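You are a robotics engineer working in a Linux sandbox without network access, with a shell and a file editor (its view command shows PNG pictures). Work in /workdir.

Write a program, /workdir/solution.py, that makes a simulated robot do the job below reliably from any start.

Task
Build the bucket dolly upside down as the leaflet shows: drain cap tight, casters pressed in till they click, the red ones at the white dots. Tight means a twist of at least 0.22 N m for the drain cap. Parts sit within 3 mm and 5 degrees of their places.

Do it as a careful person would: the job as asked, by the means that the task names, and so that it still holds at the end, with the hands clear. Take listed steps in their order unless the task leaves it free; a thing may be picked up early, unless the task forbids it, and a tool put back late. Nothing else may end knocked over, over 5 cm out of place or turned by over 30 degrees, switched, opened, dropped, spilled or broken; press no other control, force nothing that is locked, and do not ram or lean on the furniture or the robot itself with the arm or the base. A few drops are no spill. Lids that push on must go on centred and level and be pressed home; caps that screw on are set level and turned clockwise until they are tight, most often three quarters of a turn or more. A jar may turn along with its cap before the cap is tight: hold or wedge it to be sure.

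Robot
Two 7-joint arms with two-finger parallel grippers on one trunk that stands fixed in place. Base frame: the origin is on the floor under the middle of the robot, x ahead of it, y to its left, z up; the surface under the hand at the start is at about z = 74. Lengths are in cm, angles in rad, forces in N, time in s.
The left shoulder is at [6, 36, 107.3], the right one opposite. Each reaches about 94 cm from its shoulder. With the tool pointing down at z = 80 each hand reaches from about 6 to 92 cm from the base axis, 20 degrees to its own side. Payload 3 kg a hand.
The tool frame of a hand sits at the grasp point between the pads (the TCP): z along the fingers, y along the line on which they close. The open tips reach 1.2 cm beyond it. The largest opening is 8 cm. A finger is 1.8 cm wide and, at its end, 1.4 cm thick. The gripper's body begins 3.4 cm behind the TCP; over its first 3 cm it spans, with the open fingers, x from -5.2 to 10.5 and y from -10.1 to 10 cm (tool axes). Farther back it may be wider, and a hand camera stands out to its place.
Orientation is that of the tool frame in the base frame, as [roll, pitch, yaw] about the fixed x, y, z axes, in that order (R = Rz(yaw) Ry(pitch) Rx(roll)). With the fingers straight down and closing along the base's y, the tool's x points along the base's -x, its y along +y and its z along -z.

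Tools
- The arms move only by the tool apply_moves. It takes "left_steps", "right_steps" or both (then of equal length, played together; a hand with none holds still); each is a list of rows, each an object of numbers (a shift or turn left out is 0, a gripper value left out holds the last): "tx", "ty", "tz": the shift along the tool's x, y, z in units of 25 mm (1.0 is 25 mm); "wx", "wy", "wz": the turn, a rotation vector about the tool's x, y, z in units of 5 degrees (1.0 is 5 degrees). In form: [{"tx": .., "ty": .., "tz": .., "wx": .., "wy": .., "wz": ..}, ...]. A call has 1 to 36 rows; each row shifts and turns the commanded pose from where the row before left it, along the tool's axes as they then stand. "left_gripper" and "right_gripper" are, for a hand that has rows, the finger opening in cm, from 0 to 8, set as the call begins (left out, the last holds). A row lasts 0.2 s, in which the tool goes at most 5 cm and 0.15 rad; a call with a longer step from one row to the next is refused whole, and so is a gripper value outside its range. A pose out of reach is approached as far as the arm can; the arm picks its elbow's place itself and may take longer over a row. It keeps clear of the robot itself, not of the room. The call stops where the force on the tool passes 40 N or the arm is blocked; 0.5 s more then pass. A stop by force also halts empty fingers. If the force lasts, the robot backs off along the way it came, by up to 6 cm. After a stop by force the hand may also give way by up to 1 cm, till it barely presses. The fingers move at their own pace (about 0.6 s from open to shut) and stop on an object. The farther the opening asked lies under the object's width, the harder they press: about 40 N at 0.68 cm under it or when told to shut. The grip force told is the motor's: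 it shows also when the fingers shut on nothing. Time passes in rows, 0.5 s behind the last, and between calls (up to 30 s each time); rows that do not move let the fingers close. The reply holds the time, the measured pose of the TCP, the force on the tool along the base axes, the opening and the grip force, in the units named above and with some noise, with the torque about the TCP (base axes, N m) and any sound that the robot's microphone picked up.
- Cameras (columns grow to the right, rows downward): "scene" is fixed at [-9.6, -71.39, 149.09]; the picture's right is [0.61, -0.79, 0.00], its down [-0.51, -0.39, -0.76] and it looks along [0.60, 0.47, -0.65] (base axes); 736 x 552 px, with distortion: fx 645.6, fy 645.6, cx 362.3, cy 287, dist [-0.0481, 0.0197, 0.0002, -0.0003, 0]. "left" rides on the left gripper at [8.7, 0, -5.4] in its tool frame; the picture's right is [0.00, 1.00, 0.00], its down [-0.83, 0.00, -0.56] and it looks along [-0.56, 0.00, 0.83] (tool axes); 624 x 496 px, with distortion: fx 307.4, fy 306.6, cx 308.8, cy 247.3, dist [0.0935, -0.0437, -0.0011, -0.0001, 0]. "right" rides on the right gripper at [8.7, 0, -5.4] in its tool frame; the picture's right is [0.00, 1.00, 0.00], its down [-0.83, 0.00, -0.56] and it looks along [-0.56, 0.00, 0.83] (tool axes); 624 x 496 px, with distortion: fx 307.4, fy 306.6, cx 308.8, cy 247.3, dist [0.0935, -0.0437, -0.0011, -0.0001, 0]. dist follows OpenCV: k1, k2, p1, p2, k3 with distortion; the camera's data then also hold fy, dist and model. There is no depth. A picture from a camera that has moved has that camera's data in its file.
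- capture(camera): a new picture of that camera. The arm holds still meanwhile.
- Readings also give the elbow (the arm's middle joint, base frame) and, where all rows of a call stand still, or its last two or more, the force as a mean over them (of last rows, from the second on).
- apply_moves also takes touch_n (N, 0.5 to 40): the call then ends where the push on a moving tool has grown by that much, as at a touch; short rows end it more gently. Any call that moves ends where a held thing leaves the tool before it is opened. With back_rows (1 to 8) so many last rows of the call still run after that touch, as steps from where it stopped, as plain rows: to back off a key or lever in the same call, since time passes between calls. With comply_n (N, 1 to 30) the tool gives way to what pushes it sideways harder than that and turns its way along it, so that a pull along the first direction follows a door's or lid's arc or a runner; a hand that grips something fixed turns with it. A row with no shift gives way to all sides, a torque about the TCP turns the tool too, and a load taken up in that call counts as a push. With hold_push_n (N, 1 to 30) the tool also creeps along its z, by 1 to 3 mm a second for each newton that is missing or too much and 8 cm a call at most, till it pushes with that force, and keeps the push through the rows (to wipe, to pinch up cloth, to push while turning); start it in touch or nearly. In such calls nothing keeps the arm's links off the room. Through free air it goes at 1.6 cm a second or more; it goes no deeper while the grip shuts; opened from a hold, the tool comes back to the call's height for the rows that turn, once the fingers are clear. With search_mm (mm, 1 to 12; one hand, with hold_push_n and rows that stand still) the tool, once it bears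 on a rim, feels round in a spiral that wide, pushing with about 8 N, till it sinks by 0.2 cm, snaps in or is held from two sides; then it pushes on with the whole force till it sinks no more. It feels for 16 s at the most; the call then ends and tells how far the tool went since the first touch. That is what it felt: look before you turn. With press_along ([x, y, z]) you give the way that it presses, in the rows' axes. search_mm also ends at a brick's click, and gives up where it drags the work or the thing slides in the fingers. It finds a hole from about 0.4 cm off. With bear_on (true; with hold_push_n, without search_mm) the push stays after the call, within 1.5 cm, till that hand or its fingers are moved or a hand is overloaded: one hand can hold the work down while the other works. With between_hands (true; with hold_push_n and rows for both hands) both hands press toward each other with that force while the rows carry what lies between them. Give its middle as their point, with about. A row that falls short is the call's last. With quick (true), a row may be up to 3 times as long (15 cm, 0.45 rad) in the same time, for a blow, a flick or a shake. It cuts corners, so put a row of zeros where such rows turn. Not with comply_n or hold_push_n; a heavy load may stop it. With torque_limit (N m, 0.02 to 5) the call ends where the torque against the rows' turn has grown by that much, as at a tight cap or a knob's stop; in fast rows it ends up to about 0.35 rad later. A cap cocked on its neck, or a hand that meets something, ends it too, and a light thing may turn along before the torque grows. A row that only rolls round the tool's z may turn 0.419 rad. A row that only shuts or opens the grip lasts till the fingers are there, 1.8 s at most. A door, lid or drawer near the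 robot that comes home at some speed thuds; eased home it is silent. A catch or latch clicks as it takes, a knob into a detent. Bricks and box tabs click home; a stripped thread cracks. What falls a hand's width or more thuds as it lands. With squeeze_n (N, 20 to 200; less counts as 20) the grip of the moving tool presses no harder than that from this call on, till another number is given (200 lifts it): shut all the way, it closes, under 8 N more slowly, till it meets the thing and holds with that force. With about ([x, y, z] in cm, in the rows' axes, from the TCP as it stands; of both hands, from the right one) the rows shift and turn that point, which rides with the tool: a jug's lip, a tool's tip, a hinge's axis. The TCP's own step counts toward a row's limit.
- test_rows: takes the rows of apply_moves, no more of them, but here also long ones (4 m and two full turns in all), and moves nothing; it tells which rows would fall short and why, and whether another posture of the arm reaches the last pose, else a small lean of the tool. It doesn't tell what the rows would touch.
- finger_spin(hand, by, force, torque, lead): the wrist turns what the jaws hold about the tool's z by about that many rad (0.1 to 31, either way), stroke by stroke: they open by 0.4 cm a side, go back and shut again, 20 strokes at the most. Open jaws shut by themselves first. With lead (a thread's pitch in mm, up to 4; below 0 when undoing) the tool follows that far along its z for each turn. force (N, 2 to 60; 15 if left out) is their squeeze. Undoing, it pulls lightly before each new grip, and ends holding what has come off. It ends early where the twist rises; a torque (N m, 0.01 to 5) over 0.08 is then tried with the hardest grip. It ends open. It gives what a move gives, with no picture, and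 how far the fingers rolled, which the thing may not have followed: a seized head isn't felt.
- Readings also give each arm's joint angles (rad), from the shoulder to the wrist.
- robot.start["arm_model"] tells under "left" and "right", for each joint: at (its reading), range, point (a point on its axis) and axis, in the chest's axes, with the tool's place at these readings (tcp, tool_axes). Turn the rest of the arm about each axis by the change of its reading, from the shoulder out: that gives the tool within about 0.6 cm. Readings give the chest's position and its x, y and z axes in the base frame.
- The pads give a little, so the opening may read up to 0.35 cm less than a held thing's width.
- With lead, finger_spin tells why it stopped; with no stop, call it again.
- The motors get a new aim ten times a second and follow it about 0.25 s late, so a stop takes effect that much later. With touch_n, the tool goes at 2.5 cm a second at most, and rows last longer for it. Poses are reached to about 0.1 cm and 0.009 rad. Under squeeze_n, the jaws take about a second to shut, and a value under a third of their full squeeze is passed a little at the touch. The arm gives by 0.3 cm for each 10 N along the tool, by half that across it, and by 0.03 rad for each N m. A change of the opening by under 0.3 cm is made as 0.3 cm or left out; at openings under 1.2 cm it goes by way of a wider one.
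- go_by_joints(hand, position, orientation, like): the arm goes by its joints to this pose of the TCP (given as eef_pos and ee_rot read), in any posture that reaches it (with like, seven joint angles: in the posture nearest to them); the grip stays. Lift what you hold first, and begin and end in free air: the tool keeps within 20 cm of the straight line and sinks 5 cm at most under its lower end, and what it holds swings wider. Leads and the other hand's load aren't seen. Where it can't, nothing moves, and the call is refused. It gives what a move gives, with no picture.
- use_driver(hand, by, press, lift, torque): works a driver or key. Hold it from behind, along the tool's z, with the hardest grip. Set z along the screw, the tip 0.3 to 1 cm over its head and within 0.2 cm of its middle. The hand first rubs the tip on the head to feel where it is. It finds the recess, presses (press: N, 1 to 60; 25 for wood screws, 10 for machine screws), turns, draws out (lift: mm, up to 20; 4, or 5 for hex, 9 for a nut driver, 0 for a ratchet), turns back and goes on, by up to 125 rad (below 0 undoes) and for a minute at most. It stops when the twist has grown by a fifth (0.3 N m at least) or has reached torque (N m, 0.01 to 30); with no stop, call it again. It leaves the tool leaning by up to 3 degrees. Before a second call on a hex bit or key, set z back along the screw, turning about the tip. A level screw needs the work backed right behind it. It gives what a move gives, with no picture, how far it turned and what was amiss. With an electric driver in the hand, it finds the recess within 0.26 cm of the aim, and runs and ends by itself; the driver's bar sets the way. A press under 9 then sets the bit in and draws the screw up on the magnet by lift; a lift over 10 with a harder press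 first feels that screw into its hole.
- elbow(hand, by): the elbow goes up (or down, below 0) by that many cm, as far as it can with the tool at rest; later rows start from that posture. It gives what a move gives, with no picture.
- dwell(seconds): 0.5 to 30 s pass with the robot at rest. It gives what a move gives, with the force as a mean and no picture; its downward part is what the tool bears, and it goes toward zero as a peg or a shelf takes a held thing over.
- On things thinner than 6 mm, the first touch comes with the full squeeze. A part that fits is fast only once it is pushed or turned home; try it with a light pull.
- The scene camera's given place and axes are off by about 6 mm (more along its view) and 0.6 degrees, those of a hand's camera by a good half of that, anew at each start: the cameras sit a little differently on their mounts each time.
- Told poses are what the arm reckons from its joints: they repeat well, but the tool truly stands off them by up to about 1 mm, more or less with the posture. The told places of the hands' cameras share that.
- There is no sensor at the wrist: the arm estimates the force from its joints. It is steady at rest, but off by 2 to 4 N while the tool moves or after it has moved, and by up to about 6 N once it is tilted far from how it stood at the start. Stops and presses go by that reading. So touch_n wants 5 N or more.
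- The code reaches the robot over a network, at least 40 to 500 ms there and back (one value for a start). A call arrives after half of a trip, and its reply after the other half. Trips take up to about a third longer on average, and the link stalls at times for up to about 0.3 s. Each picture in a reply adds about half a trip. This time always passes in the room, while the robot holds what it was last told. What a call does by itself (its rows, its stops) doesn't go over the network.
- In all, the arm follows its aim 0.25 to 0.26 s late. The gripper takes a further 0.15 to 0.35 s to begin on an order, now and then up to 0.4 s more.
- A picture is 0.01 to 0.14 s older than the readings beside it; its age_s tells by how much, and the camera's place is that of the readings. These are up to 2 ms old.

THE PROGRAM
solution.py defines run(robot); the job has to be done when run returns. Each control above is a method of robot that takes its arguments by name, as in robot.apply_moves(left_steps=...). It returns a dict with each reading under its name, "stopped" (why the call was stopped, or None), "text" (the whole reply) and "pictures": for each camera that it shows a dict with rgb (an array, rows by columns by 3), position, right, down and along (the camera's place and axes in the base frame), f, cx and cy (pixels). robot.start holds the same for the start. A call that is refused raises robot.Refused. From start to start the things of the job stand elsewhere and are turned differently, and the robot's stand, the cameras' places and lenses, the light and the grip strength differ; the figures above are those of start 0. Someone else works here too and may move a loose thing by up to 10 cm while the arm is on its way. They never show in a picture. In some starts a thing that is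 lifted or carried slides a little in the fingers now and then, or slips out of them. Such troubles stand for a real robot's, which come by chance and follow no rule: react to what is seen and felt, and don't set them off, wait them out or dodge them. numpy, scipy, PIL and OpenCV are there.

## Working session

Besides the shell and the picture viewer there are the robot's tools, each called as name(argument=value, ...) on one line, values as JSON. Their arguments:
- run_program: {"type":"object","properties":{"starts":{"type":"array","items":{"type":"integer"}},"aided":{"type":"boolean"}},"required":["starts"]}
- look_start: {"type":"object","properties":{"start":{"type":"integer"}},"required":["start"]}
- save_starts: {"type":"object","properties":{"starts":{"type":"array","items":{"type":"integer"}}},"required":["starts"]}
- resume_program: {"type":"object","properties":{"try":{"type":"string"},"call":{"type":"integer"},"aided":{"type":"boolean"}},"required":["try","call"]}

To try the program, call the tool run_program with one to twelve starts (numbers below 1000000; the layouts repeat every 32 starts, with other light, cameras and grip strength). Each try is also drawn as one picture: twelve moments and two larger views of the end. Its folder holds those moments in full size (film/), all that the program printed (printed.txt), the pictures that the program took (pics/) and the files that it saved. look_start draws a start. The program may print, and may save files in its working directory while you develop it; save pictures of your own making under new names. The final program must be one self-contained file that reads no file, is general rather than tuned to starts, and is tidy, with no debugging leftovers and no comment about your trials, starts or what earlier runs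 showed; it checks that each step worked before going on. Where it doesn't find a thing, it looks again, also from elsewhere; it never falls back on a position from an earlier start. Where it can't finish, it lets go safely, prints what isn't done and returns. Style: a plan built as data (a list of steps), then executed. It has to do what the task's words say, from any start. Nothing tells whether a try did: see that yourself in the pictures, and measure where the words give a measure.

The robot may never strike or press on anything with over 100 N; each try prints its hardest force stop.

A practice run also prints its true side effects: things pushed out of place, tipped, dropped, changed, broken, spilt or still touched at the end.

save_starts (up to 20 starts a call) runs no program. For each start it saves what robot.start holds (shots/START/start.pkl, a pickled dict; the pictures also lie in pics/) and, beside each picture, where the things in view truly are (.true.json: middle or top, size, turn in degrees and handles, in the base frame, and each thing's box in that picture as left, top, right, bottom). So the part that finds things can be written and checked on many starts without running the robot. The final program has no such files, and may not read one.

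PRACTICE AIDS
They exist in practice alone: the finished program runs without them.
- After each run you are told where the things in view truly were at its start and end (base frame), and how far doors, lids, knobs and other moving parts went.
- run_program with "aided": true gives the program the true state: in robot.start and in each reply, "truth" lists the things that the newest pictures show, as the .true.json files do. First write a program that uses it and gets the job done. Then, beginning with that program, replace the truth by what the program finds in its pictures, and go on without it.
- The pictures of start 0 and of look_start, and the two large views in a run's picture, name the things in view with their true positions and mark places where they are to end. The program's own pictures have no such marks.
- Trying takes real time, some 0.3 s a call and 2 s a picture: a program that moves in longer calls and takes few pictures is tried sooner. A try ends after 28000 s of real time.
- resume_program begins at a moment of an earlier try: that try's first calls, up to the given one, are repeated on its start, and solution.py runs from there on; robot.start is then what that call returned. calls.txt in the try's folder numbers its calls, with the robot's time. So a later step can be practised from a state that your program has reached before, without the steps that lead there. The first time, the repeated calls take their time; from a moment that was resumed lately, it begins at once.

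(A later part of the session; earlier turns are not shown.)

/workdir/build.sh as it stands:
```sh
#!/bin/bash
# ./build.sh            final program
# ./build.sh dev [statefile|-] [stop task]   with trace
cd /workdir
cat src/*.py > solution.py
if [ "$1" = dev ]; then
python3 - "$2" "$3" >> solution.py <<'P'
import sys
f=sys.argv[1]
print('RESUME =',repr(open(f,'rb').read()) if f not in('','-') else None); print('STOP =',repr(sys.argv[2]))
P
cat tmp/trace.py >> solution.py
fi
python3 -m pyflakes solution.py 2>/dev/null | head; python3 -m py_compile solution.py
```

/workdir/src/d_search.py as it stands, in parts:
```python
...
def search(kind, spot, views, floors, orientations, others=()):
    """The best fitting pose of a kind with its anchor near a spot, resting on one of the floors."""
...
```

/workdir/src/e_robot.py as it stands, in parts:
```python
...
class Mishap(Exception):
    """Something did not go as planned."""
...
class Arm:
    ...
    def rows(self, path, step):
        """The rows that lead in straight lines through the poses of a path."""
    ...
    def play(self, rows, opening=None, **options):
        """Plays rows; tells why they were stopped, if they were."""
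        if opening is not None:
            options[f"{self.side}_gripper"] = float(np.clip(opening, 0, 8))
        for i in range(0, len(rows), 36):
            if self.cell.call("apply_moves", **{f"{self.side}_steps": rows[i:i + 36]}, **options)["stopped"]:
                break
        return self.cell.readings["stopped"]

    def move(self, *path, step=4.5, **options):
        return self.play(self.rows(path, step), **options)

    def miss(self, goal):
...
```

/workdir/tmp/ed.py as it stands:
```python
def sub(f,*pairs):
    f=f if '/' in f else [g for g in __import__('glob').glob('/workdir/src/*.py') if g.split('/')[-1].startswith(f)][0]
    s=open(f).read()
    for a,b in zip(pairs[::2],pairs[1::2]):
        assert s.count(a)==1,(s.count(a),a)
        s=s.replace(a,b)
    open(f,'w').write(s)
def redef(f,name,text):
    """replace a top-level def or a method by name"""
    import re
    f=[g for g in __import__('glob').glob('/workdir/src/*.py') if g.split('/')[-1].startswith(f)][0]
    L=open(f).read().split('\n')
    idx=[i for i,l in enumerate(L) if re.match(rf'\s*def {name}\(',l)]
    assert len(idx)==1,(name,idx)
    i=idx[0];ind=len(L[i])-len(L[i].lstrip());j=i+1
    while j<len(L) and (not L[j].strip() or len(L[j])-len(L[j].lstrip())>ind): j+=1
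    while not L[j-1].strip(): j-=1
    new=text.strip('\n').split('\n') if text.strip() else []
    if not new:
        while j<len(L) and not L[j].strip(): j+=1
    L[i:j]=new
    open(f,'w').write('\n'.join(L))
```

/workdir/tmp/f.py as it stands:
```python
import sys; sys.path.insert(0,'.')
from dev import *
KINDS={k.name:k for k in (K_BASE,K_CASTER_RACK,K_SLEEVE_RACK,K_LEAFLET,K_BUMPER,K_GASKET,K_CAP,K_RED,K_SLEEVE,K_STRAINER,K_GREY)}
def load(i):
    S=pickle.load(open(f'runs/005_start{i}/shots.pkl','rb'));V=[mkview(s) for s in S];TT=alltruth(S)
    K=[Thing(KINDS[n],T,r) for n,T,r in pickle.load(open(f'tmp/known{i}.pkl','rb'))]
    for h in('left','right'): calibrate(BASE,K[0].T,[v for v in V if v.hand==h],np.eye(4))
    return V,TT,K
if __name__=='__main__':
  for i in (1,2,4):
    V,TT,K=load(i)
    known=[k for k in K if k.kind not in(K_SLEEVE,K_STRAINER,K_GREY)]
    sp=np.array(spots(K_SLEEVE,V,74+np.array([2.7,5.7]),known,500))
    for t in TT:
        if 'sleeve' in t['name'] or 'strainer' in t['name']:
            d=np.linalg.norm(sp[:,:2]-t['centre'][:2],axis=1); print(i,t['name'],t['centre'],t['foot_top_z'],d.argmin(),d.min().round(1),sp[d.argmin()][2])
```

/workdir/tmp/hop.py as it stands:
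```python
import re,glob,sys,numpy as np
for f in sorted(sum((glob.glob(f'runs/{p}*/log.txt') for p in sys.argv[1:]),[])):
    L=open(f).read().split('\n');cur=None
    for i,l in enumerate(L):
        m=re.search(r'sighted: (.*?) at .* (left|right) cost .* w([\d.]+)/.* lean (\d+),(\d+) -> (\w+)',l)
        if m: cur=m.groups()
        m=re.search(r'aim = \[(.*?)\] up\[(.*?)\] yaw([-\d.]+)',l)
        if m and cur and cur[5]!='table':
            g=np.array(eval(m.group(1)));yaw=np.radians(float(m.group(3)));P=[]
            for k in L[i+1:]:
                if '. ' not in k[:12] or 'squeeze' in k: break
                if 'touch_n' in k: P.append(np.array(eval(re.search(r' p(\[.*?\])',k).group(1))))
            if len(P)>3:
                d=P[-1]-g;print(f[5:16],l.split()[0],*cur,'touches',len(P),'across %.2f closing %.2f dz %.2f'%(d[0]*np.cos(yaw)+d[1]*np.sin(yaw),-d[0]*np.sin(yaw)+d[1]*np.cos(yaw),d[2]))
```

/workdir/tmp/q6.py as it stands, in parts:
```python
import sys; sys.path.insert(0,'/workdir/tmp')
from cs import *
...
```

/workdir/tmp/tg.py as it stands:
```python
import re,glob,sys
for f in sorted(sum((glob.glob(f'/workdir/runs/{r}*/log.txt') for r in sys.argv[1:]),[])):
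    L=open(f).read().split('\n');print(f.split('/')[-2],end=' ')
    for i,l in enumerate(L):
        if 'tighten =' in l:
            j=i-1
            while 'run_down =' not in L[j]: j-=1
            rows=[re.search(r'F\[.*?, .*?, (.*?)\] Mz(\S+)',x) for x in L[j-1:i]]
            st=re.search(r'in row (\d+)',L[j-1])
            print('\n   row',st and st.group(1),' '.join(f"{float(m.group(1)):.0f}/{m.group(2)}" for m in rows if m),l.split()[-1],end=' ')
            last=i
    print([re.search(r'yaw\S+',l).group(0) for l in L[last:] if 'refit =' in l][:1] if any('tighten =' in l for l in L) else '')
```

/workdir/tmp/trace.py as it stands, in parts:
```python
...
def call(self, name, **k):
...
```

```bash
cd /workdir; grep -h "FINAL\|VALUE" runs/033_start*/log.txt | cut -c1-220; python3 tmp/tg.py 033; cat > tmp/bm.py <<'E'
import sys,glob,re,numpy as np
for f in sorted(glob.glob(f'/workdir/runs/{sys.argv[1]}*/log.txt')):
    last=None;task=''
    for l in open(f):
        if 'carry_out: ' in l: task=l.split('=====')[1].split('real')[0].strip()
        m=re.search(r'refit = (\[.*?\]).*yaw([-0-9.]+)',l)
        if m:
            p=np.r_[eval(m.group(1))[:2],float(m.group(2))]
            if last is not None and (np.linalg.norm((p-last)[:2])>0.45 or abs(p-last)[2]>2.5) and np.linalg.norm((p-last)[:2])<15: print(f.split('/')[-2],l[:4],task,(p-last).round(1))
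            last=p
E
python3 tmp/bm.py 033; echo; python3 tmp/bm.py 032; python3 tmp/hop.py 033
```

```text
 571  FINAL bum78.2 sle79.5 bum78.2 sle79.5 bum78.2 sle79.5 bum78.2 sle79.5 bum78.2 sle79.5 str79.2 gas77.8 cas83.1/-87 cas83.1/-87 cas83.1/-88 cas83.1/-88 baseyaw 2.4
 668  FINAL bum78.2 sle79.5 bum78.2 sle79.5 bum78.2 sle79.5 bum78.2 sle79.5 bum78.2 sle79.5 str79.2 gas77.8 cas83.1/-90 cas83.1/-90 cas83.1/-90 cas83.1/-90 baseyaw 0.1
 659  FINAL bum78.2 sle79.5 bum78.2 sle79.5 bum78.2 sle79.5 bum78.2 sle79.5 bum78.2 sle79.5 str79.2 gas77.8 cas83.1/-87 cas83.1/-87 cas83.1/-87 cas83.1/-87 baseyaw 2.5
 610  FINAL bum78.2 sle79.5 bum78.2 sle79.5 bum78.2 sle79.5 bum78.2 sle79.5 bum78.2 sle79.5 str79.2 gas77.8 cas83.1/-87 cas83.1/-88 cas83.1/-88 cas83.1/-88 baseyaw 2.2
 543  FINAL sle79.5 bum78.2 bum78.2 bum78.2 sle79.5 sle79.5 gas77.8 cas83.1/-86 cas83.1/-86 cas83.1/-86 cas83.1/-86 cap80.1 baseyaw 3.4
 656  FINAL bum78.2 sle79.5 bum78.2 sle79.5 bum78.2 sle79.5 bum78.2 sle79.5 bum78.2 sle79.5 str79.2 gas77.8 cas83.1/-86 cas83.1/-86 cas83.1/-86 cas83.1/-86 baseyaw 3.3
033_start10 
   row 21 0/0.05 19/-0.03 24/0.0 22/0.44 23/0.7 26/0.1 True ['yaw2.8']
033_start11 
   row 3 -1/0.01 21/-0.11 22/-0.14 21/-0.12 22/0.16 22/0.1 24/0.01 22/-0.08 22/0.13 22/0.05 22/0.06 False 
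   row 35 1/-0.15 18/-0.05 24/0.33 21/0.37 21/0.58 20/0.93 20/-0.09 True ['yaw-0.2']
033_start14 
   row 16 1/0.13 19/0.1 23/0.07 23/0.09 23/0.11 22/0.15 21/0.19 22/0.09 23/0.02 23/-0.05 20/-0.07 False 
   row 6 1/-0.25 19/0.14 19/-0.56 26/0.0 28/0.59 27/0.04 True ['yaw2.8']
033_start32 
   row 31 -1/-0.11 24/-0.18 22/-0.19 23/-0.08 23/0.01 23/-0.07 20/-0.05 20/-0.09 20/-0.14 20/-0.19 False 
   row 10 1/-0.14 20/-0.38 30/-0.06 28/0.63 24/-0.06 True ['yaw2.2']
033_start33 
   row 22 2/0.23 18/-0.18 23/-0.27 24/0.3 26/0.13 False 
   row 2 1/0.0 22/0.19 22/0.64 19/0.62 20/0.79 20/0.16 True ['yaw3.8']
033_start45 
   row 31 0/-0.05 18/-0.04 23/-0.08 24/0.07 25/0.07 24/0.19 24/0.07 25/-0.03 26/-0.01 24/-0.07 24/-0.1 False 
   row 22 1/-0.23 20/-0.16 24/-0.14 24/0.28 23/0.37 22/0.07 False 
   row 2 -1/0.01 14/-0.22 25/-0.19 27/0.67 24/-0.18 True ['yaw3.4']
033_start14  225 drain cap screwed tight [0.4 0.3 2.8]
033_start33  182 drain cap screwed tight [0.3 0.  3.8]
033_start45  215 drain cap screwed tight [0.8 0.6 3.5]

032_start10  190 drain cap screwed tight [ 0.5  0.6 -0.4]
032_start12  184 drain cap screwed tight [0.4 0.3 0.6]
032_start13  178 drain cap screwed tight [ 0.4  0.6 -0.2]
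032_start31  204 drain cap screwed tight [-0.1  0.5  3.2]
033_start11 326 bumper right 1.15 0 0 base touches 9 across 0.13 closing -0.08 dz 2.07
033_start14 250 bumper right 1.15 0 0 base touches 7 across 0.08 closing -0.14 dz 2.16
033_start14 276 bumper right 1.15 0 0 base touches 7 across 0.00 closing -0.14 dz 1.99
033_start14 304 bumper right 1.18 8 8 base touches 9 across 0.11 closing -0.01 dz 2.06
033_start14 352 bumper right 1.21 17 17 base touches 7 across -0.04 closing -0.22 dz 2.00
033_start32 251 bumper right 1.15 0 0 base touches 7 across -0.04 closing -0.13 dz 2.04
033_start32 318 bumper right 1.18 8 8 base touches 7 across -0.04 closing -0.07 dz 2.09
033_start33 324 sleeve right 2.49 11 11 base touches 7 across 0.06 closing -0.16 dz 0.26
```

```bash
cd /workdir; grep "carry_out: \|refit = " runs/033_start10/log.txt | sed -E 's/up\[[^]]*\]//; s/real.*//' | awk '{printf "%s ", $0} /refit/{print ""}' | tr -s ' ' | cut -c1-150 | sed -n '1,200p' | awk 'NR%3==0' | head -30; grep -n "slipped" -B22 runs/033_start14/log.txt | grep -v refine | cut -c1-170 | tail -20
```

```text
 111 refit = [67.84, -6.32, 73.98] yaw0.4 s0.74 
 128 carry_out: ===== drain cap screwed tight 136 refit = [67.82, -6.33, 74.0] yaw0.3 s0.74 
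 211 refit = [67.78, -6.14, 74.0] yaw2.8 s0.75 
 231 refit = [67.76, -6.17, 74.0] yaw2.7 s0.74 
 260 carry_out: ===== bumper over socket 4 268 refit = [67.72, -6.16, 74.0] yaw2.8 s0.75 
 308 refit = [67.7, -6.16, 74.0] yaw2.7 s0.76 
 327 refit = [67.56, -6.22, 74.0] yaw2.6 s0.72 
 342 carry_out: ===== sleeve into socket 3 350 refit = [67.65, -6.19, 74.0] yaw2.5 s0.78 
 373 refit = [67.6, -6.17, 74.0] yaw2.5 s0.77 
 394 refit = [67.64, -6.17, 74.0] yaw2.4 s0.78 
 442 carry_out: ===== red caster into socket 4 456 carry_out: ===== red caster into socket 4 467 refit = [67.81, -6.29, 74.0] yaw2.4 s0.80 
 513 carry_out: ===== grey caster into socket 2 524 refit = [67.81, -6.29, 74.0] yaw2.3 s0.73 
1048- 599    look left [50.3 42.9 82.1]
1049- 600    . l4 {'left_gripper': 4.93} p[55.73, 48.4, 85.87] F[0.6, -2.0, 1.5] Mz0.04 w4.9 t1346.3 q[-0.2,0.3,0.0,2.2,-0.3,0.8,-0.7]  
1050- 601    look left [55.7 48.5 85.9]
1052- 601    locate = True grey caster r0.72 [47.74, 44.49, 75.5] up[0.74, -0.67, -0.0] yaw48.0 TRUTH d[-0.11, 0.06, 0.0] tilt91 yaw47.0
1053- 601   sighted = True
1054- 601   take: 
1055- 602    . l6 {'left_gripper': 4.93} p[50.09, 42.75, 78.76] F[0.6, -1.7, 2.0] Mz-0.07 w4.9 t1349.0 q[-0.2,0.4,0.0,2.4,-0.4,0.6,-0.5]  
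1056- 603    . l10 {'touch_n': 8} p[50.13, 42.78, 75.81] F[1.2, -0.1, 1.5] Mz0.15 w4.9 t1351.7   
1057- 604    . l1 {'squeeze_n': 200, 'left_gripper': 0.0} p[50.13, 42.79, 75.82] F[0.9, -0.2, 2.0] Mz0.11 w3.65 t1352.9   
1058- 604   set_down: 
1059- 604    enter: 
1060- 605     . l8 {'touch_n': 20} p[50.1, 42.87, 78.82] F[1.0, 0.0, 1.6] Mz-0.11 w3.6 t1355.2   
1061- 605     aim = [65.99, 44.15, 75.85] up[-0.0, -0.26, -0.97] yaw-90.0 HELD 
1062- 606     . l26  p[65.97, 44.15, 79.2] F[0.8, -0.6, 0.1] Mz-0.06 w3.6 t1361.2 q[-0.1,0.6,-0.0,1.9,0.5,0.7,1.0]  
1063- 607     . l1  p[66.11, 44.11, 79.21] F[0.0, -0.9, -0.1] Mz-0.04 w3.6 t1362.0   
1064- 608     . l1  p[66.04, 44.23, 79.26] F[0.2, -1.0, 0.3] Mz-0.04 w3.6 t1362.9   
1065- 609     . l28 {'touch_n': 7} p[65.98, 44.3, 78.65] F[1.5, 0.0, 1.4] Mz-0.03 w2.5 t1364.2  stopped in row 4 (left hand): the held thing left the tool 
1066- 610     . l23 {'touch_n': 7} p[66.01, 44.32, 78.28] F[1.0, 1.1, 3.3] Mz0.02 w0.0 t1366.2  stopped in row 6 (left hand): TOUCH 
1067- 611     . l21 {'touch_n': 7} p[66.0, 44.31, 78.27] F[1.1, 0.7, 3.1] Mz-0.05 w0.0 t1367.7  stopped in row 4 (left hand): TOUCH 
1068: 611     MISHAP a grey caster slipped out of the fingers
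```

```bash
cd /workdir; export OMP_NUM_THREADS=1; grep -h "left the tool" runs/0[23]*/log.txt | grep " \. " | sed -E 's/^ *[0-9]+ *\. [lr][0-9]+ //; s/p\[.*//' | sort | uniq -c; cat > tmp/e1.py <<'E'
import sys; sys.path.insert(0,'/workdir/tmp')
from ed import *
sub('e','''        for i in range(0, len(rows), 36):
            if self.cell.call("apply_moves", **{f"{self.side}_steps": rows[i:i + 36]}, **options)["stopped"]:
                break
        return self.cell.readings["stopped"]
''','''        for i in range(0, len(rows), 36):
            stopped = self.cell.call("apply_moves", **{f"{self.side}_steps": rows[i:i + 36]}, **options)["stopped"]
            if stopped and self.load and "left the tool" in stopped:
                raise Mishap(f"a {self.load.kind.name} slipped out of the fingers")
            if stopped:
                return stopped
        return None
''')
E
python3 tmp/e1.py; ./build.sh dev; timeout 550 python3 tmp/mock.py 0 2>&1 | tail -15
```

```text
     19  
      6 {'touch_n': 20} 
      4 {'touch_n': 7} 
The dolly is built.
0 392 54.178900480270386
```

run_program(starts=[34,35,36,37,38,39], aided=true)

```text
start 34: the program ran to its end; ended at 1464 s after 742 calls; force stops 0; side effects: none; picture: runs/034_start34/film.png
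truly, at the start (base frame, cm): rubber bumper middle [50.3, -41.0, 74.8], turned 49.0 degrees; caster sleeve middle [52.3, -25.8, 75.5], turned 85.0 degrees; rubber bumper middle [52.2, -54.4, 74.8], turned -65.0 degrees; caster sleeve middle [47.4, -30.5, 75.5], turned 95.0 degrees; rubber bumper middle [69.6, -51.3, 74.8], turned 0.0 degrees; caster sleeve middle [57.7, -38.2, 75.5], turned 147.0 degrees; rubber bumper middle [61.4, -47.9, 74.8], turned -25.0 degrees; caster sleeve middle [59.8, -56.5, 75.5], turned -57.0 degrees; rubber bumper middle [69.4, -37.8, 74.8], turned 1.0 degrees; caster sleeve middle [78.9, -34.2, 75.5], turned 102.0 degrees; drain strainer middle [85.7, -26.1, 75.2], turned -177.0 degrees; drain gasket middle [90.6, -28.9, 74.4], turned 104.0 degrees; plain caster middle [47.2, 28.4, 75.5], turned 180.0 degrees; plain caster middle [64.0, 29.2, 78.8], turned -90.0 degrees; braked caster middle [51.2, 14.0, 76.8], turned 8.0 degrees; braked caster middle [70.6, 33.4, 78.3], turned -73.0 degrees
truly, at the end (base frame, cm): rubber bumper middle [67.9, -18.7, 78.2], turned 83.0 degrees; caster sleeve middle [67.2, 8.4, 79.5], turned 115.0 degrees; rubber bumper middle [67.3, 8.5, 78.2], turned 58.0 degrees; caster sleeve middle [67.9, -18.5, 79.5], turned 159.0 degrees; rubber bumper middle [77.4, -4.8, 78.2], turned 5.0 degrees; caster sleeve middle [77.4, -4.8, 79.5], turned 124.0 degrees; plain caster middle [47.2, 28.4, 75.5], turned 180.0 degrees; plain caster middle [64.0, 29.2, 78.8], turned -90.0 degrees; braked caster middle [82.6, 37.1, 76.8], turned -60.0 degrees; braked caster middle [51.5, 1.3, 83.1], turned -89.0 degrees; plain caster middle [69.0, 20.2, 78.8], turned -90.0 degrees
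Mishap: a red caster does not go into its place.
Not done: red caster into socket 4; grey caster into socket 1; grey caster into socket 2; grey caster into socket 5

start 35: the program ran to its end; ended at 1455 s after 629 calls; force stops 0; side effects: none; picture: runs/034_start35/film.png
truly, at the start (base frame, cm): rubber bumper middle [52.5, -50.0, 74.8], turned 122.0 degrees; caster sleeve middle [55.0, -29.8, 75.5], turned 88.0 degrees; rubber bumper middle [40.6, -34.8, 74.8], turned -79.0 degrees; caster sleeve middle [36.4, -49.7, 75.5], turned 118.0 degrees; rubber bumper middle [65.1, -48.8, 74.8], turned 168.0 degrees; caster sleeve middle [60.8, -40.3, 75.5], turned 77.0 degrees; rubber bumper middle [68.2, -32.4, 74.8], turned 166.0 degrees; caster sleeve middle [44.8, -45.8, 75.5], turned -131.0 degrees; rubber bumper middle [52.6, -36.5, 74.8], turned 69.0 degrees; caster sleeve middle [47.9, -29.9, 75.5], turned -76.0 degrees; drain strainer middle [77.4, -20.4, 75.2], turned -5.0 degrees; drain gasket middle [83.2, -23.7, 74.4], turned -88.0 degrees; plain caster middle [42.2, 43.4, 75.5], turned 120.0 degrees; braked caster middle [49.0, 24.9, 78.8], turned -90.0 degrees; braked caster middle [67.2, 42.0, 75.5], turned -100.0 degrees; plain caster middle [59.0, 25.2, 78.8], turned -90.0 degrees
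truly, at the end (base frame, cm): rubber bumper middle [41.6, 7.0, 78.2], turned -176.0 degrees; rubber bumper middle [42.4, -9.7, 78.2], turned 9.0 degrees; rubber bumper middle [57.2, 12.9, 78.2], turned -108.0 degrees; rubber bumper middle [67.7, -0.1, 78.2], turned -161.0 degrees; rubber bumper middle [58.5, -14.0, 78.2], turned 84.0 degrees; drain gasket middle [53.5, -0.8, 77.8], turned 5.0 degrees; plain caster middle [58.6, -15.3, 83.1], turned -87.0 degrees; plain caster middle [57.3, 11.7, 83.1], turned -87.0 degrees; braked caster middle [41.7, 5.5, 83.1], turned -87.0 degrees; braked caster middle [42.5, -11.2, 83.1], turned -87.0 degrees; plain caster middle [67.7, -1.3, 83.1], turned -87.0 degrees; drain cap middle [53.5, -0.8, 80.1], turned -1.0 degrees
The dolly is built.

start 36: the program ran to its end; ended at 1348 s after 633 calls; force stops 0; side effects: none; picture: runs/034_start36/film.png
truly, at the start (base frame, cm): rubber bumper middle [51.3, -54.2, 74.8], turned 100.0 degrees; caster sleeve middle [37.9, -31.4, 75.5], turned 44.0 degrees; rubber bumper middle [38.2, -37.9, 74.8], turned -7.0 degrees; caster sleeve middle [68.3, -20.7, 75.5], turned 18.0 degrees; rubber bumper middle [52.0, -34.8, 74.8], turned 33.0 degrees; caster sleeve middle [60.7, -41.7, 75.5], turned -108.0 degrees; rubber bumper middle [42.1, -51.8, 74.8], turned 75.0 degrees; caster sleeve middle [74.1, -44.4, 75.5], turned 148.0 degrees; rubber bumper middle [74.5, -32.1, 74.8], turned 39.0 degrees; caster sleeve middle [76.3, -24.9, 75.5], turned 107.0 degrees; drain strainer middle [46.3, -43.4, 75.2], turned 106.0 degrees; drain gasket middle [61.1, -32.9, 74.4], turned 77.0 degrees; plain caster middle [37.2, 36.6, 75.5], turned 137.0 degrees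; plain caster middle [50.7, 44.0, 75.5], turned 80.0 degrees; braked caster middle [49.0, 24.9, 78.8], turned -90.0 degrees; braked caster middle [55.6, 49.4, 75.5], turned 102.0 degrees
truly, at the end (base frame, cm): rubber bumper middle [58.2, 13.0, 78.2], turned 161.0 degrees; caster sleeve middle [58.2, 13.0, 79.5], turned 76.0 degrees; rubber bumper middle [42.0, -8.6, 78.2], turned -93.0 degrees; caster sleeve middle [67.8, -0.6, 79.5], turned 28.0 degrees; rubber bumper middle [42.2, 8.1, 78.2], turned 105.0 degrees; rubber bumper middle [57.7, -14.0, 78.2], turned 48.0 degrees; rubber bumper middle [67.9, -0.6, 78.2], turned 71.0 degrees; caster sleeve middle [57.8, -14.0, 79.5], turned 125.0 degrees; drain gasket middle [53.7, -0.4, 77.8], turned 21.0 degrees; plain caster middle [57.8, -15.2, 83.1], turned -91.0 degrees; plain caster middle [58.2, 11.8, 83.1], turned -90.0 degrees; braked caster middle [42.2, 6.5, 83.1], turned -91.0 degrees; braked caster middle [42.0, -10.2, 83.1], turned -90.0 degrees; plain caster middle [67.8, -1.8, 83.1], turned -91.0 degrees; drain cap middle [53.6, -0.4, 80.1], turned 174.0 degrees
The dolly is built.

start 37: the program ran to its end; ended at 1472 s after 653 calls; force stops 0; side effects: none; picture: runs/034_start37/film.png
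truly, at the start (base frame, cm): rubber bumper middle [50.8, -52.7, 74.8], turned 7.0 degrees; caster sleeve middle [58.9, -40.2, 75.5], turned -166.0 degrees; rubber bumper middle [72.2, -60.8, 74.8], turned -146.0 degrees; caster sleeve middle [51.4, -45.9, 75.5], turned 11.0 degrees; rubber bumper middle [84.1, -34.3, 74.8], turned -134.0 degrees; caster sleeve middle [80.9, -25.4, 75.5], turned -24.0 degrees; rubber bumper middle [67.2, -50.0, 74.8], turned -178.0 degrees; caster sleeve middle [54.0, -63.5, 75.5], turned -36.0 degrees; rubber bumper middle [67.6, -41.6, 74.8], turned -89.0 degrees; caster sleeve middle [51.3, -30.9, 75.5], turned 11.0 degrees; drain strainer middle [81.1, -13.1, 75.2], turned -67.0 degrees; drain gasket middle [61.4, -58.9, 74.4], turned 44.0 degrees; plain caster middle [41.9, 32.9, 75.5], turned -89.0 degrees; plain caster middle [59.0, 24.2, 78.8], turned -90.0 degrees; braked caster middle [54.2, 7.9, 75.5], turned 46.0 degrees; braked caster middle [69.0, 23.9, 78.8], turned -90.0 degrees
truly, at the end (base frame, cm): rubber bumper middle [63.4, -24.1, 78.2], turned -160.0 degrees; caster sleeve middle [63.5, -24.0, 79.5], turned -69.0 degrees; plain caster middle [63.5, -25.3, 83.1], turned -90.0 degrees
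Mishap: the grasp of a sleeve failed.
The dolly is built.

start 38: the program ran to its end; ended at 1696 s after 752 calls; force stops 0; side effects: none; picture: runs/034_start38/film.png
truly, at the start (base frame, cm): rubber bumper middle [52.2, -32.9, 74.8], turned -18.0 degrees; caster sleeve middle [45.8, -38.8, 75.5], turned -165.0 degrees; rubber bumper middle [51.7, -46.3, 74.8], turned 137.0 degrees; caster sleeve middle [85.8, -28.0, 75.5], turned -123.0 degrees; rubber bumper middle [60.7, -32.1, 74.8], turned -74.0 degrees; caster sleeve middle [86.9, -19.3, 75.5], turned -128.0 degrees; rubber bumper middle [87.7, -39.1, 74.8], turned 25.0 degrees; caster sleeve middle [72.1, -48.5, 75.5], turned -177.0 degrees; rubber bumper middle [69.0, -33.3, 74.8], turned 81.0 degrees; caster sleeve middle [86.1, -1.1, 75.5], turned 134.0 degrees; drain strainer middle [83.5, 4.7, 75.2], turned 150.0 degrees; drain gasket middle [70.1, -40.2, 74.4], turned -92.0 degrees; plain caster middle [63.4, 43.1, 77.2], turned -62.0 degrees; plain caster middle [62.4, 46.7, 75.5], turned -161.0 degrees; braked caster middle [59.0, 24.9, 78.8], turned -90.0 degrees; braked caster middle [83.6, 42.0, 75.5], turned 113.0 degrees
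truly, at the end (base frame, cm): rubber bumper middle [51.7, -10.4, 78.2], turned -15.0 degrees; rubber bumper middle [51.0, 6.4, 78.2], turned -158.0 degrees; rubber bumper middle [66.6, 12.2, 78.2], turned 60.0 degrees; rubber bumper middle [67.7, -14.9, 78.2], turned 14.0 degrees; rubber bumper middle [77.0, -0.9, 78.2], turned 49.0 degrees; drain gasket middle [62.7, -1.6, 77.8], turned -73.0 degrees; plain caster middle [67.8, -16.1, 83.1], turned -87.0 degrees; plain caster middle [66.7, 10.9, 83.1], turned -87.0 degrees; braked caster middle [51.1, 4.8, 83.1], turned -87.0 degrees; braked caster middle [51.7, -11.9, 83.1], turned -88.0 degrees; plain caster middle [77.0, -2.2, 83.1], turned -87.0 degrees; drain cap middle [62.8, -1.5, 80.1], turned 130.0 degrees
Mishap: a grey caster slipped out of the fingers.
Mishap: the grasp of a grey caster failed.
The dolly is built.

start 39: the program ran to its end; ended at 1249 s after 573 calls; force stops 0; side effects: none; picture: runs/034_start39/film.png
truly, at the start (base frame, cm): rubber bumper middle [61.3, -43.4, 74.8], turned 18.0 degrees; caster sleeve middle [44.6, -21.0, 75.5], turned 73.0 degrees; rubber bumper middle [59.0, -33.8, 74.8], turned -100.0 degrees; caster sleeve middle [74.5, -38.1, 75.5], turned 178.0 degrees; rubber bumper middle [57.3, -23.6, 74.8], turned 14.0 degrees; caster sleeve middle [46.1, -14.1, 75.5], turned -141.0 degrees; rubber bumper middle [48.4, -41.2, 74.8], turned -87.0 degrees; caster sleeve middle [85.5, -8.4, 75.5], turned -155.0 degrees; rubber bumper middle [77.6, -31.9, 74.8], turned -73.0 degrees; caster sleeve middle [84.5, -14.8, 75.5], turned -120.0 degrees; drain strainer middle [87.6, -23.1, 75.2], turned 115.0 degrees; drain gasket middle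 [68.8, -33.0, 74.4], turned -159.0 degrees; plain caster middle [48.1, 40.1, 75.5], turned -40.0 degrees; plain caster middle [56.2, 56.3, 75.5], turned -62.0 degrees; braked caster middle [59.0, 34.9, 78.8], turned -90.0 degrees; braked caster middle [67.6, 50.2, 76.8], turned 0.0 degrees
truly, at the end (base frame, cm): rubber bumper middle [52.5, 0.8, 78.2], turned -27.0 degrees; caster sleeve middle [67.8, 23.1, 79.5], turned 122.0 degrees; rubber bumper middle [68.5, -3.9, 78.2], turned 22.0 degrees; rubber bumper middle [78.0, 9.9, 78.2], turned -6.0 degrees; rubber bumper middle [67.8, 23.1, 78.2], turned -107.0 degrees; rubber bumper middle [52.1, 17.5, 78.2], turned -41.0 degrees; drain gasket middle [63.8, 9.5, 77.8], turned -131.0 degrees; plain caster middle [68.5, -5.2, 83.1], turned -89.0 degrees; plain caster middle [67.9, 21.8, 83.1], turned -88.0 degrees; braked caster middle [52.1, 16.0, 83.1], turned -89.0 degrees; braked caster middle [52.6, -0.7, 83.1], turned -88.0 degrees; plain caster middle [78.0, 8.6, 83.1], turned -88.0 degrees; drain cap middle [63.8, 9.5, 80.1], turned -109.0 degrees; brass pump head middle [64.0, -86.0, 75.2], turned -93.0 degrees
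The dolly is built.
```

```bash
cd /workdir; grep -h "FINAL\|VALUE" runs/034_start*/log.txt | cut -c1-200; grep "carry_out: \|MISHAP\|sighted\|put_away\|examine = \|locate = " runs/034_start34/log.txt | sed -n '/red caster into socket 3/,$p' | grep -v "carry_out\|sighted =" | cut -c1-190
```

```text
 742  FINAL bum78.2 sle79.5 bum78.2 sle79.5 bum78.2 sle79.5 bum78.2 sle79.5 bum78.2 sle79.5 str79.2 gas77.8 cas75.5/180 cas78.8/-90 cas76.8/-60 cas83.1/-89 baseyaw 1.4
 629  FINAL bum78.2 sle79.5 bum78.2 sle79.5 bum78.2 sle79.5 bum78.2 sle79.5 bum78.2 sle79.5 str79.2 gas77.8 cas83.1/-87 cas83.1/-87 cas83.1/-87 cas83.1/-87 baseyaw 2.6
 633  FINAL bum78.2 sle79.5 bum78.2 sle79.5 bum78.2 sle79.5 bum78.2 sle79.5 bum78.2 sle79.5 str79.2 gas77.8 cas83.1/-91 cas83.1/-90 cas83.1/-91 cas83.1/-90 baseyaw -1.0
 653  FINAL sle79.5 bum78.2 sle79.5 bum78.2 sle79.5 bum78.2 gas77.8 cas83.1/-90 cas83.1/-91 cas83.1/-90 cap80.1 baseyaw -1.2
 752  FINAL bum78.2 sle79.5 bum78.2 sle79.5 bum78.2 sle79.5 bum78.2 sle79.5 bum78.2 sle79.5 str79.2 gas77.8 cas83.1/-87 cas83.1/-87 cas83.1/-87 cas83.1/-88 baseyaw 2.5
 573  FINAL bum78.2 sle79.5 bum78.2 sle79.5 bum78.2 sle79.5 bum78.2 sle79.5 bum78.2 str79.2 gas77.8 cas83.1/-89 cas83.1/-88 cas83.1/-89 cas83.1/-88 cas83.1/-88 baseyaw 1.6
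 438   sighted: red caster at [70.6 33.3 78.4] left cost 1.1 w5.00/6.30 lean 4,0 -> base [51.6  2.9 78.6]
 443    locate = True red caster r0.67 [70.2, 35.16, 74.05] up[-0.02, -0.09, 1.0] yaw-72.9 TRUTH d[-0.03, -0.12, 0.05] tilt5 yaw-73.0
 459   sighted: red caster at [51.1 13.9 76.8] left cost 25.2 w1.00/2.30 lean 18,19 -> table [82.5 32.9 79.1]
 463    locate = True red caster r0.62 [55.06, 14.49, 79.39] up[-0.96, -0.14, -0.23] yaw9.6 TRUTH d[-0.08, -0.09, 0.07] tilt102 yaw8.0
 480     MISHAP a red caster does not go into its place
 481  put_away: 
 486   sighted: red caster at [85.  39.3 79.6] left cost 17.2 w2.92/4.22 lean 4,4 -> table [84.6 33.4 79.1]
 490    locate = False red caster r0.62 [82.09, 36.44, 81.92] up[0.7, 0.69, -0.18] yaw-136.4 TRUTH d[3.99, 2.42, 2.79] tilt102 yaw-137.0
 502    examine = red caster r0.52 [77.95, 34.05, 79.2] up[0.72, 0.67, -0.19] yaw-137.1 TRUTH d[-0.07, -0.09, 0.02] tilt102 yaw-137.0
 502   sighted: red caster at [80.9 36.8 76.8] left cost 17.1 w2.88/4.18 lean 3,4 -> table [84.6 33.4 79.1]
 506    locate = True red caster r0.59 [77.96, 34.07, 79.23] up[0.72, 0.67, -0.2] yaw-139.0 TRUTH d[-0.09, -0.06, 0.03] tilt102 yaw-137.0
 517    locate = True red caster r0.50 [84.51, 33.45, 79.23] up[-0.49, 0.85, -0.2] yaw-62.8 TRUTH d[-0.14, -0.06, 0.03] tilt102 yaw-60.0
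 517   sighted: red caster at [82.5 36.9 76.8] left cost 16.1 w3.00/4.30 lean 11,10 -> table [84.6 33.4 79.1]
 521    locate = True red caster r0.58 [84.54, 33.45, 79.24] up[-0.49, 0.85, -0.2] yaw-62.3 TRUTH d[-0.08, -0.04, 0.04] tilt102 yaw-60.0
 532    locate = True red caster r0.55 [84.61, 33.38, 79.25] up[-0.49, 0.85, -0.2] yaw-65.3 TRUTH d[-0.02, -0.12, 0.04] tilt102 yaw-60.0
 532   sighted: red caster at [82.6 36.9 76.8] left cost 16.1 w3.00/4.30 lean 11,10 -> table [84.6 33.4 79.1]
 536    locate = True red caster r0.58 [84.61, 33.42, 79.28] up[-0.49, 0.85, -0.21] yaw-57.1 TRUTH d[0.01, -0.09, 0.04] tilt102 yaw-60.0
 546    locate = True red caster r0.55 [84.56, 33.39, 79.24] up[-0.48, 0.85, -0.2] yaw-65.1 TRUTH d[-0.04, -0.1, 0.04] tilt102 yaw-60.0
 546   sighted: red caster at [82.6 36.9 76.8] left cost 16.1 w3.00/4.30 lean 11,10 -> table [84.6 33.4 79.1]
 550    locate = True red caster r0.57 [84.59, 33.39, 79.24] up[-0.49, 0.85, -0.2] yaw-56.1 TRUTH d[0.0, -0.08, 0.04] tilt102 yaw-60.0
 562    locate = True red caster r0.50 [84.43, 33.52, 79.25] up[-0.49, 0.85, -0.2] yaw-39.3 TRUTH d[0.02, -0.01, 0.06] tilt102 yaw-60.0
 562   sighted: red caster at [82.5 37.1 76.9] left cost 16.1 w3.00/4.30 lean 12,10 -> table [84.6 33.4 79.1]
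 566    locate = True red caster r0.48 [84.4, 33.52, 79.25] up[-0.48, 0.85, -0.2] yaw-37.9 TRUTH d[0.0, 0.01, 0.07] tilt102 yaw-60.0
 576    locate = True red caster r0.54 [84.58, 33.5, 79.23] up[-0.48, 0.85, -0.2] yaw-65.1 TRUTH d[-0.04, -0.09, 0.03] tilt102 yaw-60.0
 576   sighted: red caster at [82.6 37.  76.8] left cost 16.1 w3.00/4.30 lean 11,10 -> table [84.6 33.4 79.1]
 580    locate = True red caster r0.55 [84.6, 33.51, 79.26] up[-0.49, 0.85, -0.2] yaw-61.1 TRUTH d[-0.01, -0.08, 0.06] tilt102 yaw-60.0
 590    locate = True red caster r0.52 [84.59, 33.42, 79.22] up[-0.49, 0.85, -0.2] yaw-57.8 TRUTH d[-0.03, -0.07, 0.03] tilt102 yaw-60.0
 590   sighted: red caster at [82.6 36.9 76.8] left cost 16.1 w3.00/4.30 lean 11,10 -> table [84.6 33.4 79.1]
 594    locate = True red caster r0.55 [84.54, 33.41, 79.24] up[-0.49, 0.85, -0.2] yaw-57.7 TRUTH d[-0.06, -0.07, 0.05] tilt102 yaw-60.0
 607    locate = True red caster r0.54 [84.5, 33.55, 79.25] up[-0.48, 0.85, -0.2] yaw-65.8 TRUTH d[-0.1, -0.04, 0.03] tilt102 yaw-60.0
 607   sighted: red caster at [82.5 37.1 76.8] left cost 16.1 w3.00/4.30 lean 11,10 -> table [84.6 33.4 79.1]
 611    locate = True red caster r0.56 [84.51, 33.53, 79.25] up[-0.48, 0.85, -0.2] yaw-60.2 TRUTH d[-0.07, -0.05, 0.04] tilt102 yaw-60.0
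 621    locate = True red caster r0.54 [84.54, 33.47, 79.23] up[-0.49, 0.85, -0.2] yaw-55.8 TRUTH d[0.04, -0.11, 0.03] tilt102 yaw-60.0
 621   sighted: red caster at [82.5 37.  76.8] left cost 16.1 w3.00/4.30 lean 11,10 -> table [84.6 33.4 79.1]
 625    locate = True red caster r0.55 [84.47, 33.49, 79.25] up[-0.49, 0.85, -0.2] yaw-58.8 TRUTH d[-0.04, -0.1, 0.05] tilt102 yaw-60.0
 635    locate = True red caster r0.54 [84.56, 33.48, 79.23] up[-0.49, 0.85, -0.2] yaw-57.7 TRUTH d[0.04, -0.11, 0.03] tilt102 yaw-60.0
 635   sighted: red caster at [82.5 37.  76.8] left cost 16.1 w3.00/4.30 lean 11,10 -> table [84.6 33.4 79.1]
 639    locate = True red caster r0.53 [84.53, 33.51, 79.25] up[-0.49, 0.85, -0.2] yaw-57.9 TRUTH d[0.01, -0.08, 0.05] tilt102 yaw-60.0
 650    locate = True red caster r0.50 [84.53, 33.51, 79.2] up[-0.49, 0.85, -0.19] yaw-46.0 TRUTH d[0.07, -0.02, 0.03] tilt102 yaw-60.0
 650   sighted: red caster at [82.6 37.1 76.8] left cost 16.1 w3.00/4.30 lean 11,10 -> table [84.6 33.4 79.1]
 654    locate = True red caster r0.51 [84.5, 33.5, 79.24] up[-0.49, 0.85, -0.2] yaw-40.6 TRUTH d[0.07, -0.04, 0.05] tilt102 yaw-60.0
 664    locate = True red caster r0.55 [84.47, 33.54, 79.26] up[-0.48, 0.85, -0.2] yaw-65.7 TRUTH d[-0.03, -0.05, 0.05] tilt102 yaw-60.0
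 664   sighted: red caster at [82.5 37.  76.8] left cost 16.1 w3.00/4.30 lean 11,10 -> table [84.6 33.4 79.1]
 668    locate = True red caster r0.54 [84.5, 33.53, 79.23] up[-0.48, 0.85, -0.2] yaw-55.9 TRUTH d[0.03, -0.03, 0.04] tilt102 yaw-60.0
 679    locate = True red caster r0.54 [84.56, 33.48, 79.25] up[-0.49, 0.85, -0.2] yaw-65.2 TRUTH d[-0.06, -0.12, 0.04] tilt102 yaw-60.0
 679   sighted: red caster at [82.5 37.  76.8] left cost 16.1 w3.00/4.30 lean 11,10 -> table [84.6 33.4 79.1]
 683    locate = True red caster r0.54 [84.61, 33.46, 79.22] up[-0.49, 0.85, -0.19] yaw-56.4 TRUTH d[-0.0, -0.11, 0.05] tilt102 yaw-60.0
 693    locate = True red caster r0.50 [84.54, 33.41, 79.18] up[-0.49, 0.85, -0.19] yaw-40.9 TRUTH d[0.11, -0.0, 0.03] tilt102 yaw-60.0
 693   sighted: red caster at [82.6 37.  76.8] left cost 16.1 w3.00/4.30 lean 11,10 -> table [84.6 33.4 79.1]
 697    locate = True red caster r0.53 [84.52, 33.43, 79.24] up[-0.49, 0.85, -0.2] yaw-42.0 TRUTH d[0.09, -0.01, 0.05] tilt102 yaw-60.0
 711    locate = True red caster r0.54 [84.6, 33.46, 79.22] up[-0.49, 0.85, -0.2] yaw-65.5 TRUTH d[-0.06, -0.05, 0.03] tilt102 yaw-60.0
 711   sighted: red caster at [82.5 37.  76.8] left cost 16.1 w3.00/4.30 lean 11,10 -> table [84.6 33.4 79.1]
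 715    locate = True red caster r0.55 [84.6, 33.46, 79.24] up[-0.49, 0.85, -0.2] yaw-58.7 TRUTH d[-0.03, -0.03, 0.05] tilt102 yaw-60.0
 726    locate = True red caster r0.53 [84.53, 33.53, 79.24] up[-0.48, 0.85, -0.2] yaw-59.5 TRUTH d[-0.06, -0.05, 0.03] tilt102 yaw-60.0
 726   sighted: red caster at [82.5 37.  76.8] left cost 16.1 w3.00/4.30 lean 11,10 -> table [84.6 33.4 79.1]
 730    locate = True red caster r0.56 [84.54, 33.53, 79.25] up[-0.49, 0.85, -0.2] yaw-57.1 TRUTH d[-0.05, -0.05, 0.04] tilt102 yaw-60.0
 740    locate = True red caster r0.53 [84.51, 33.5, 79.26] up[-0.48, 0.85, -0.2] yaw-65.0 TRUTH d[-0.1, -0.1, 0.04] tilt102 yaw-60.0
```

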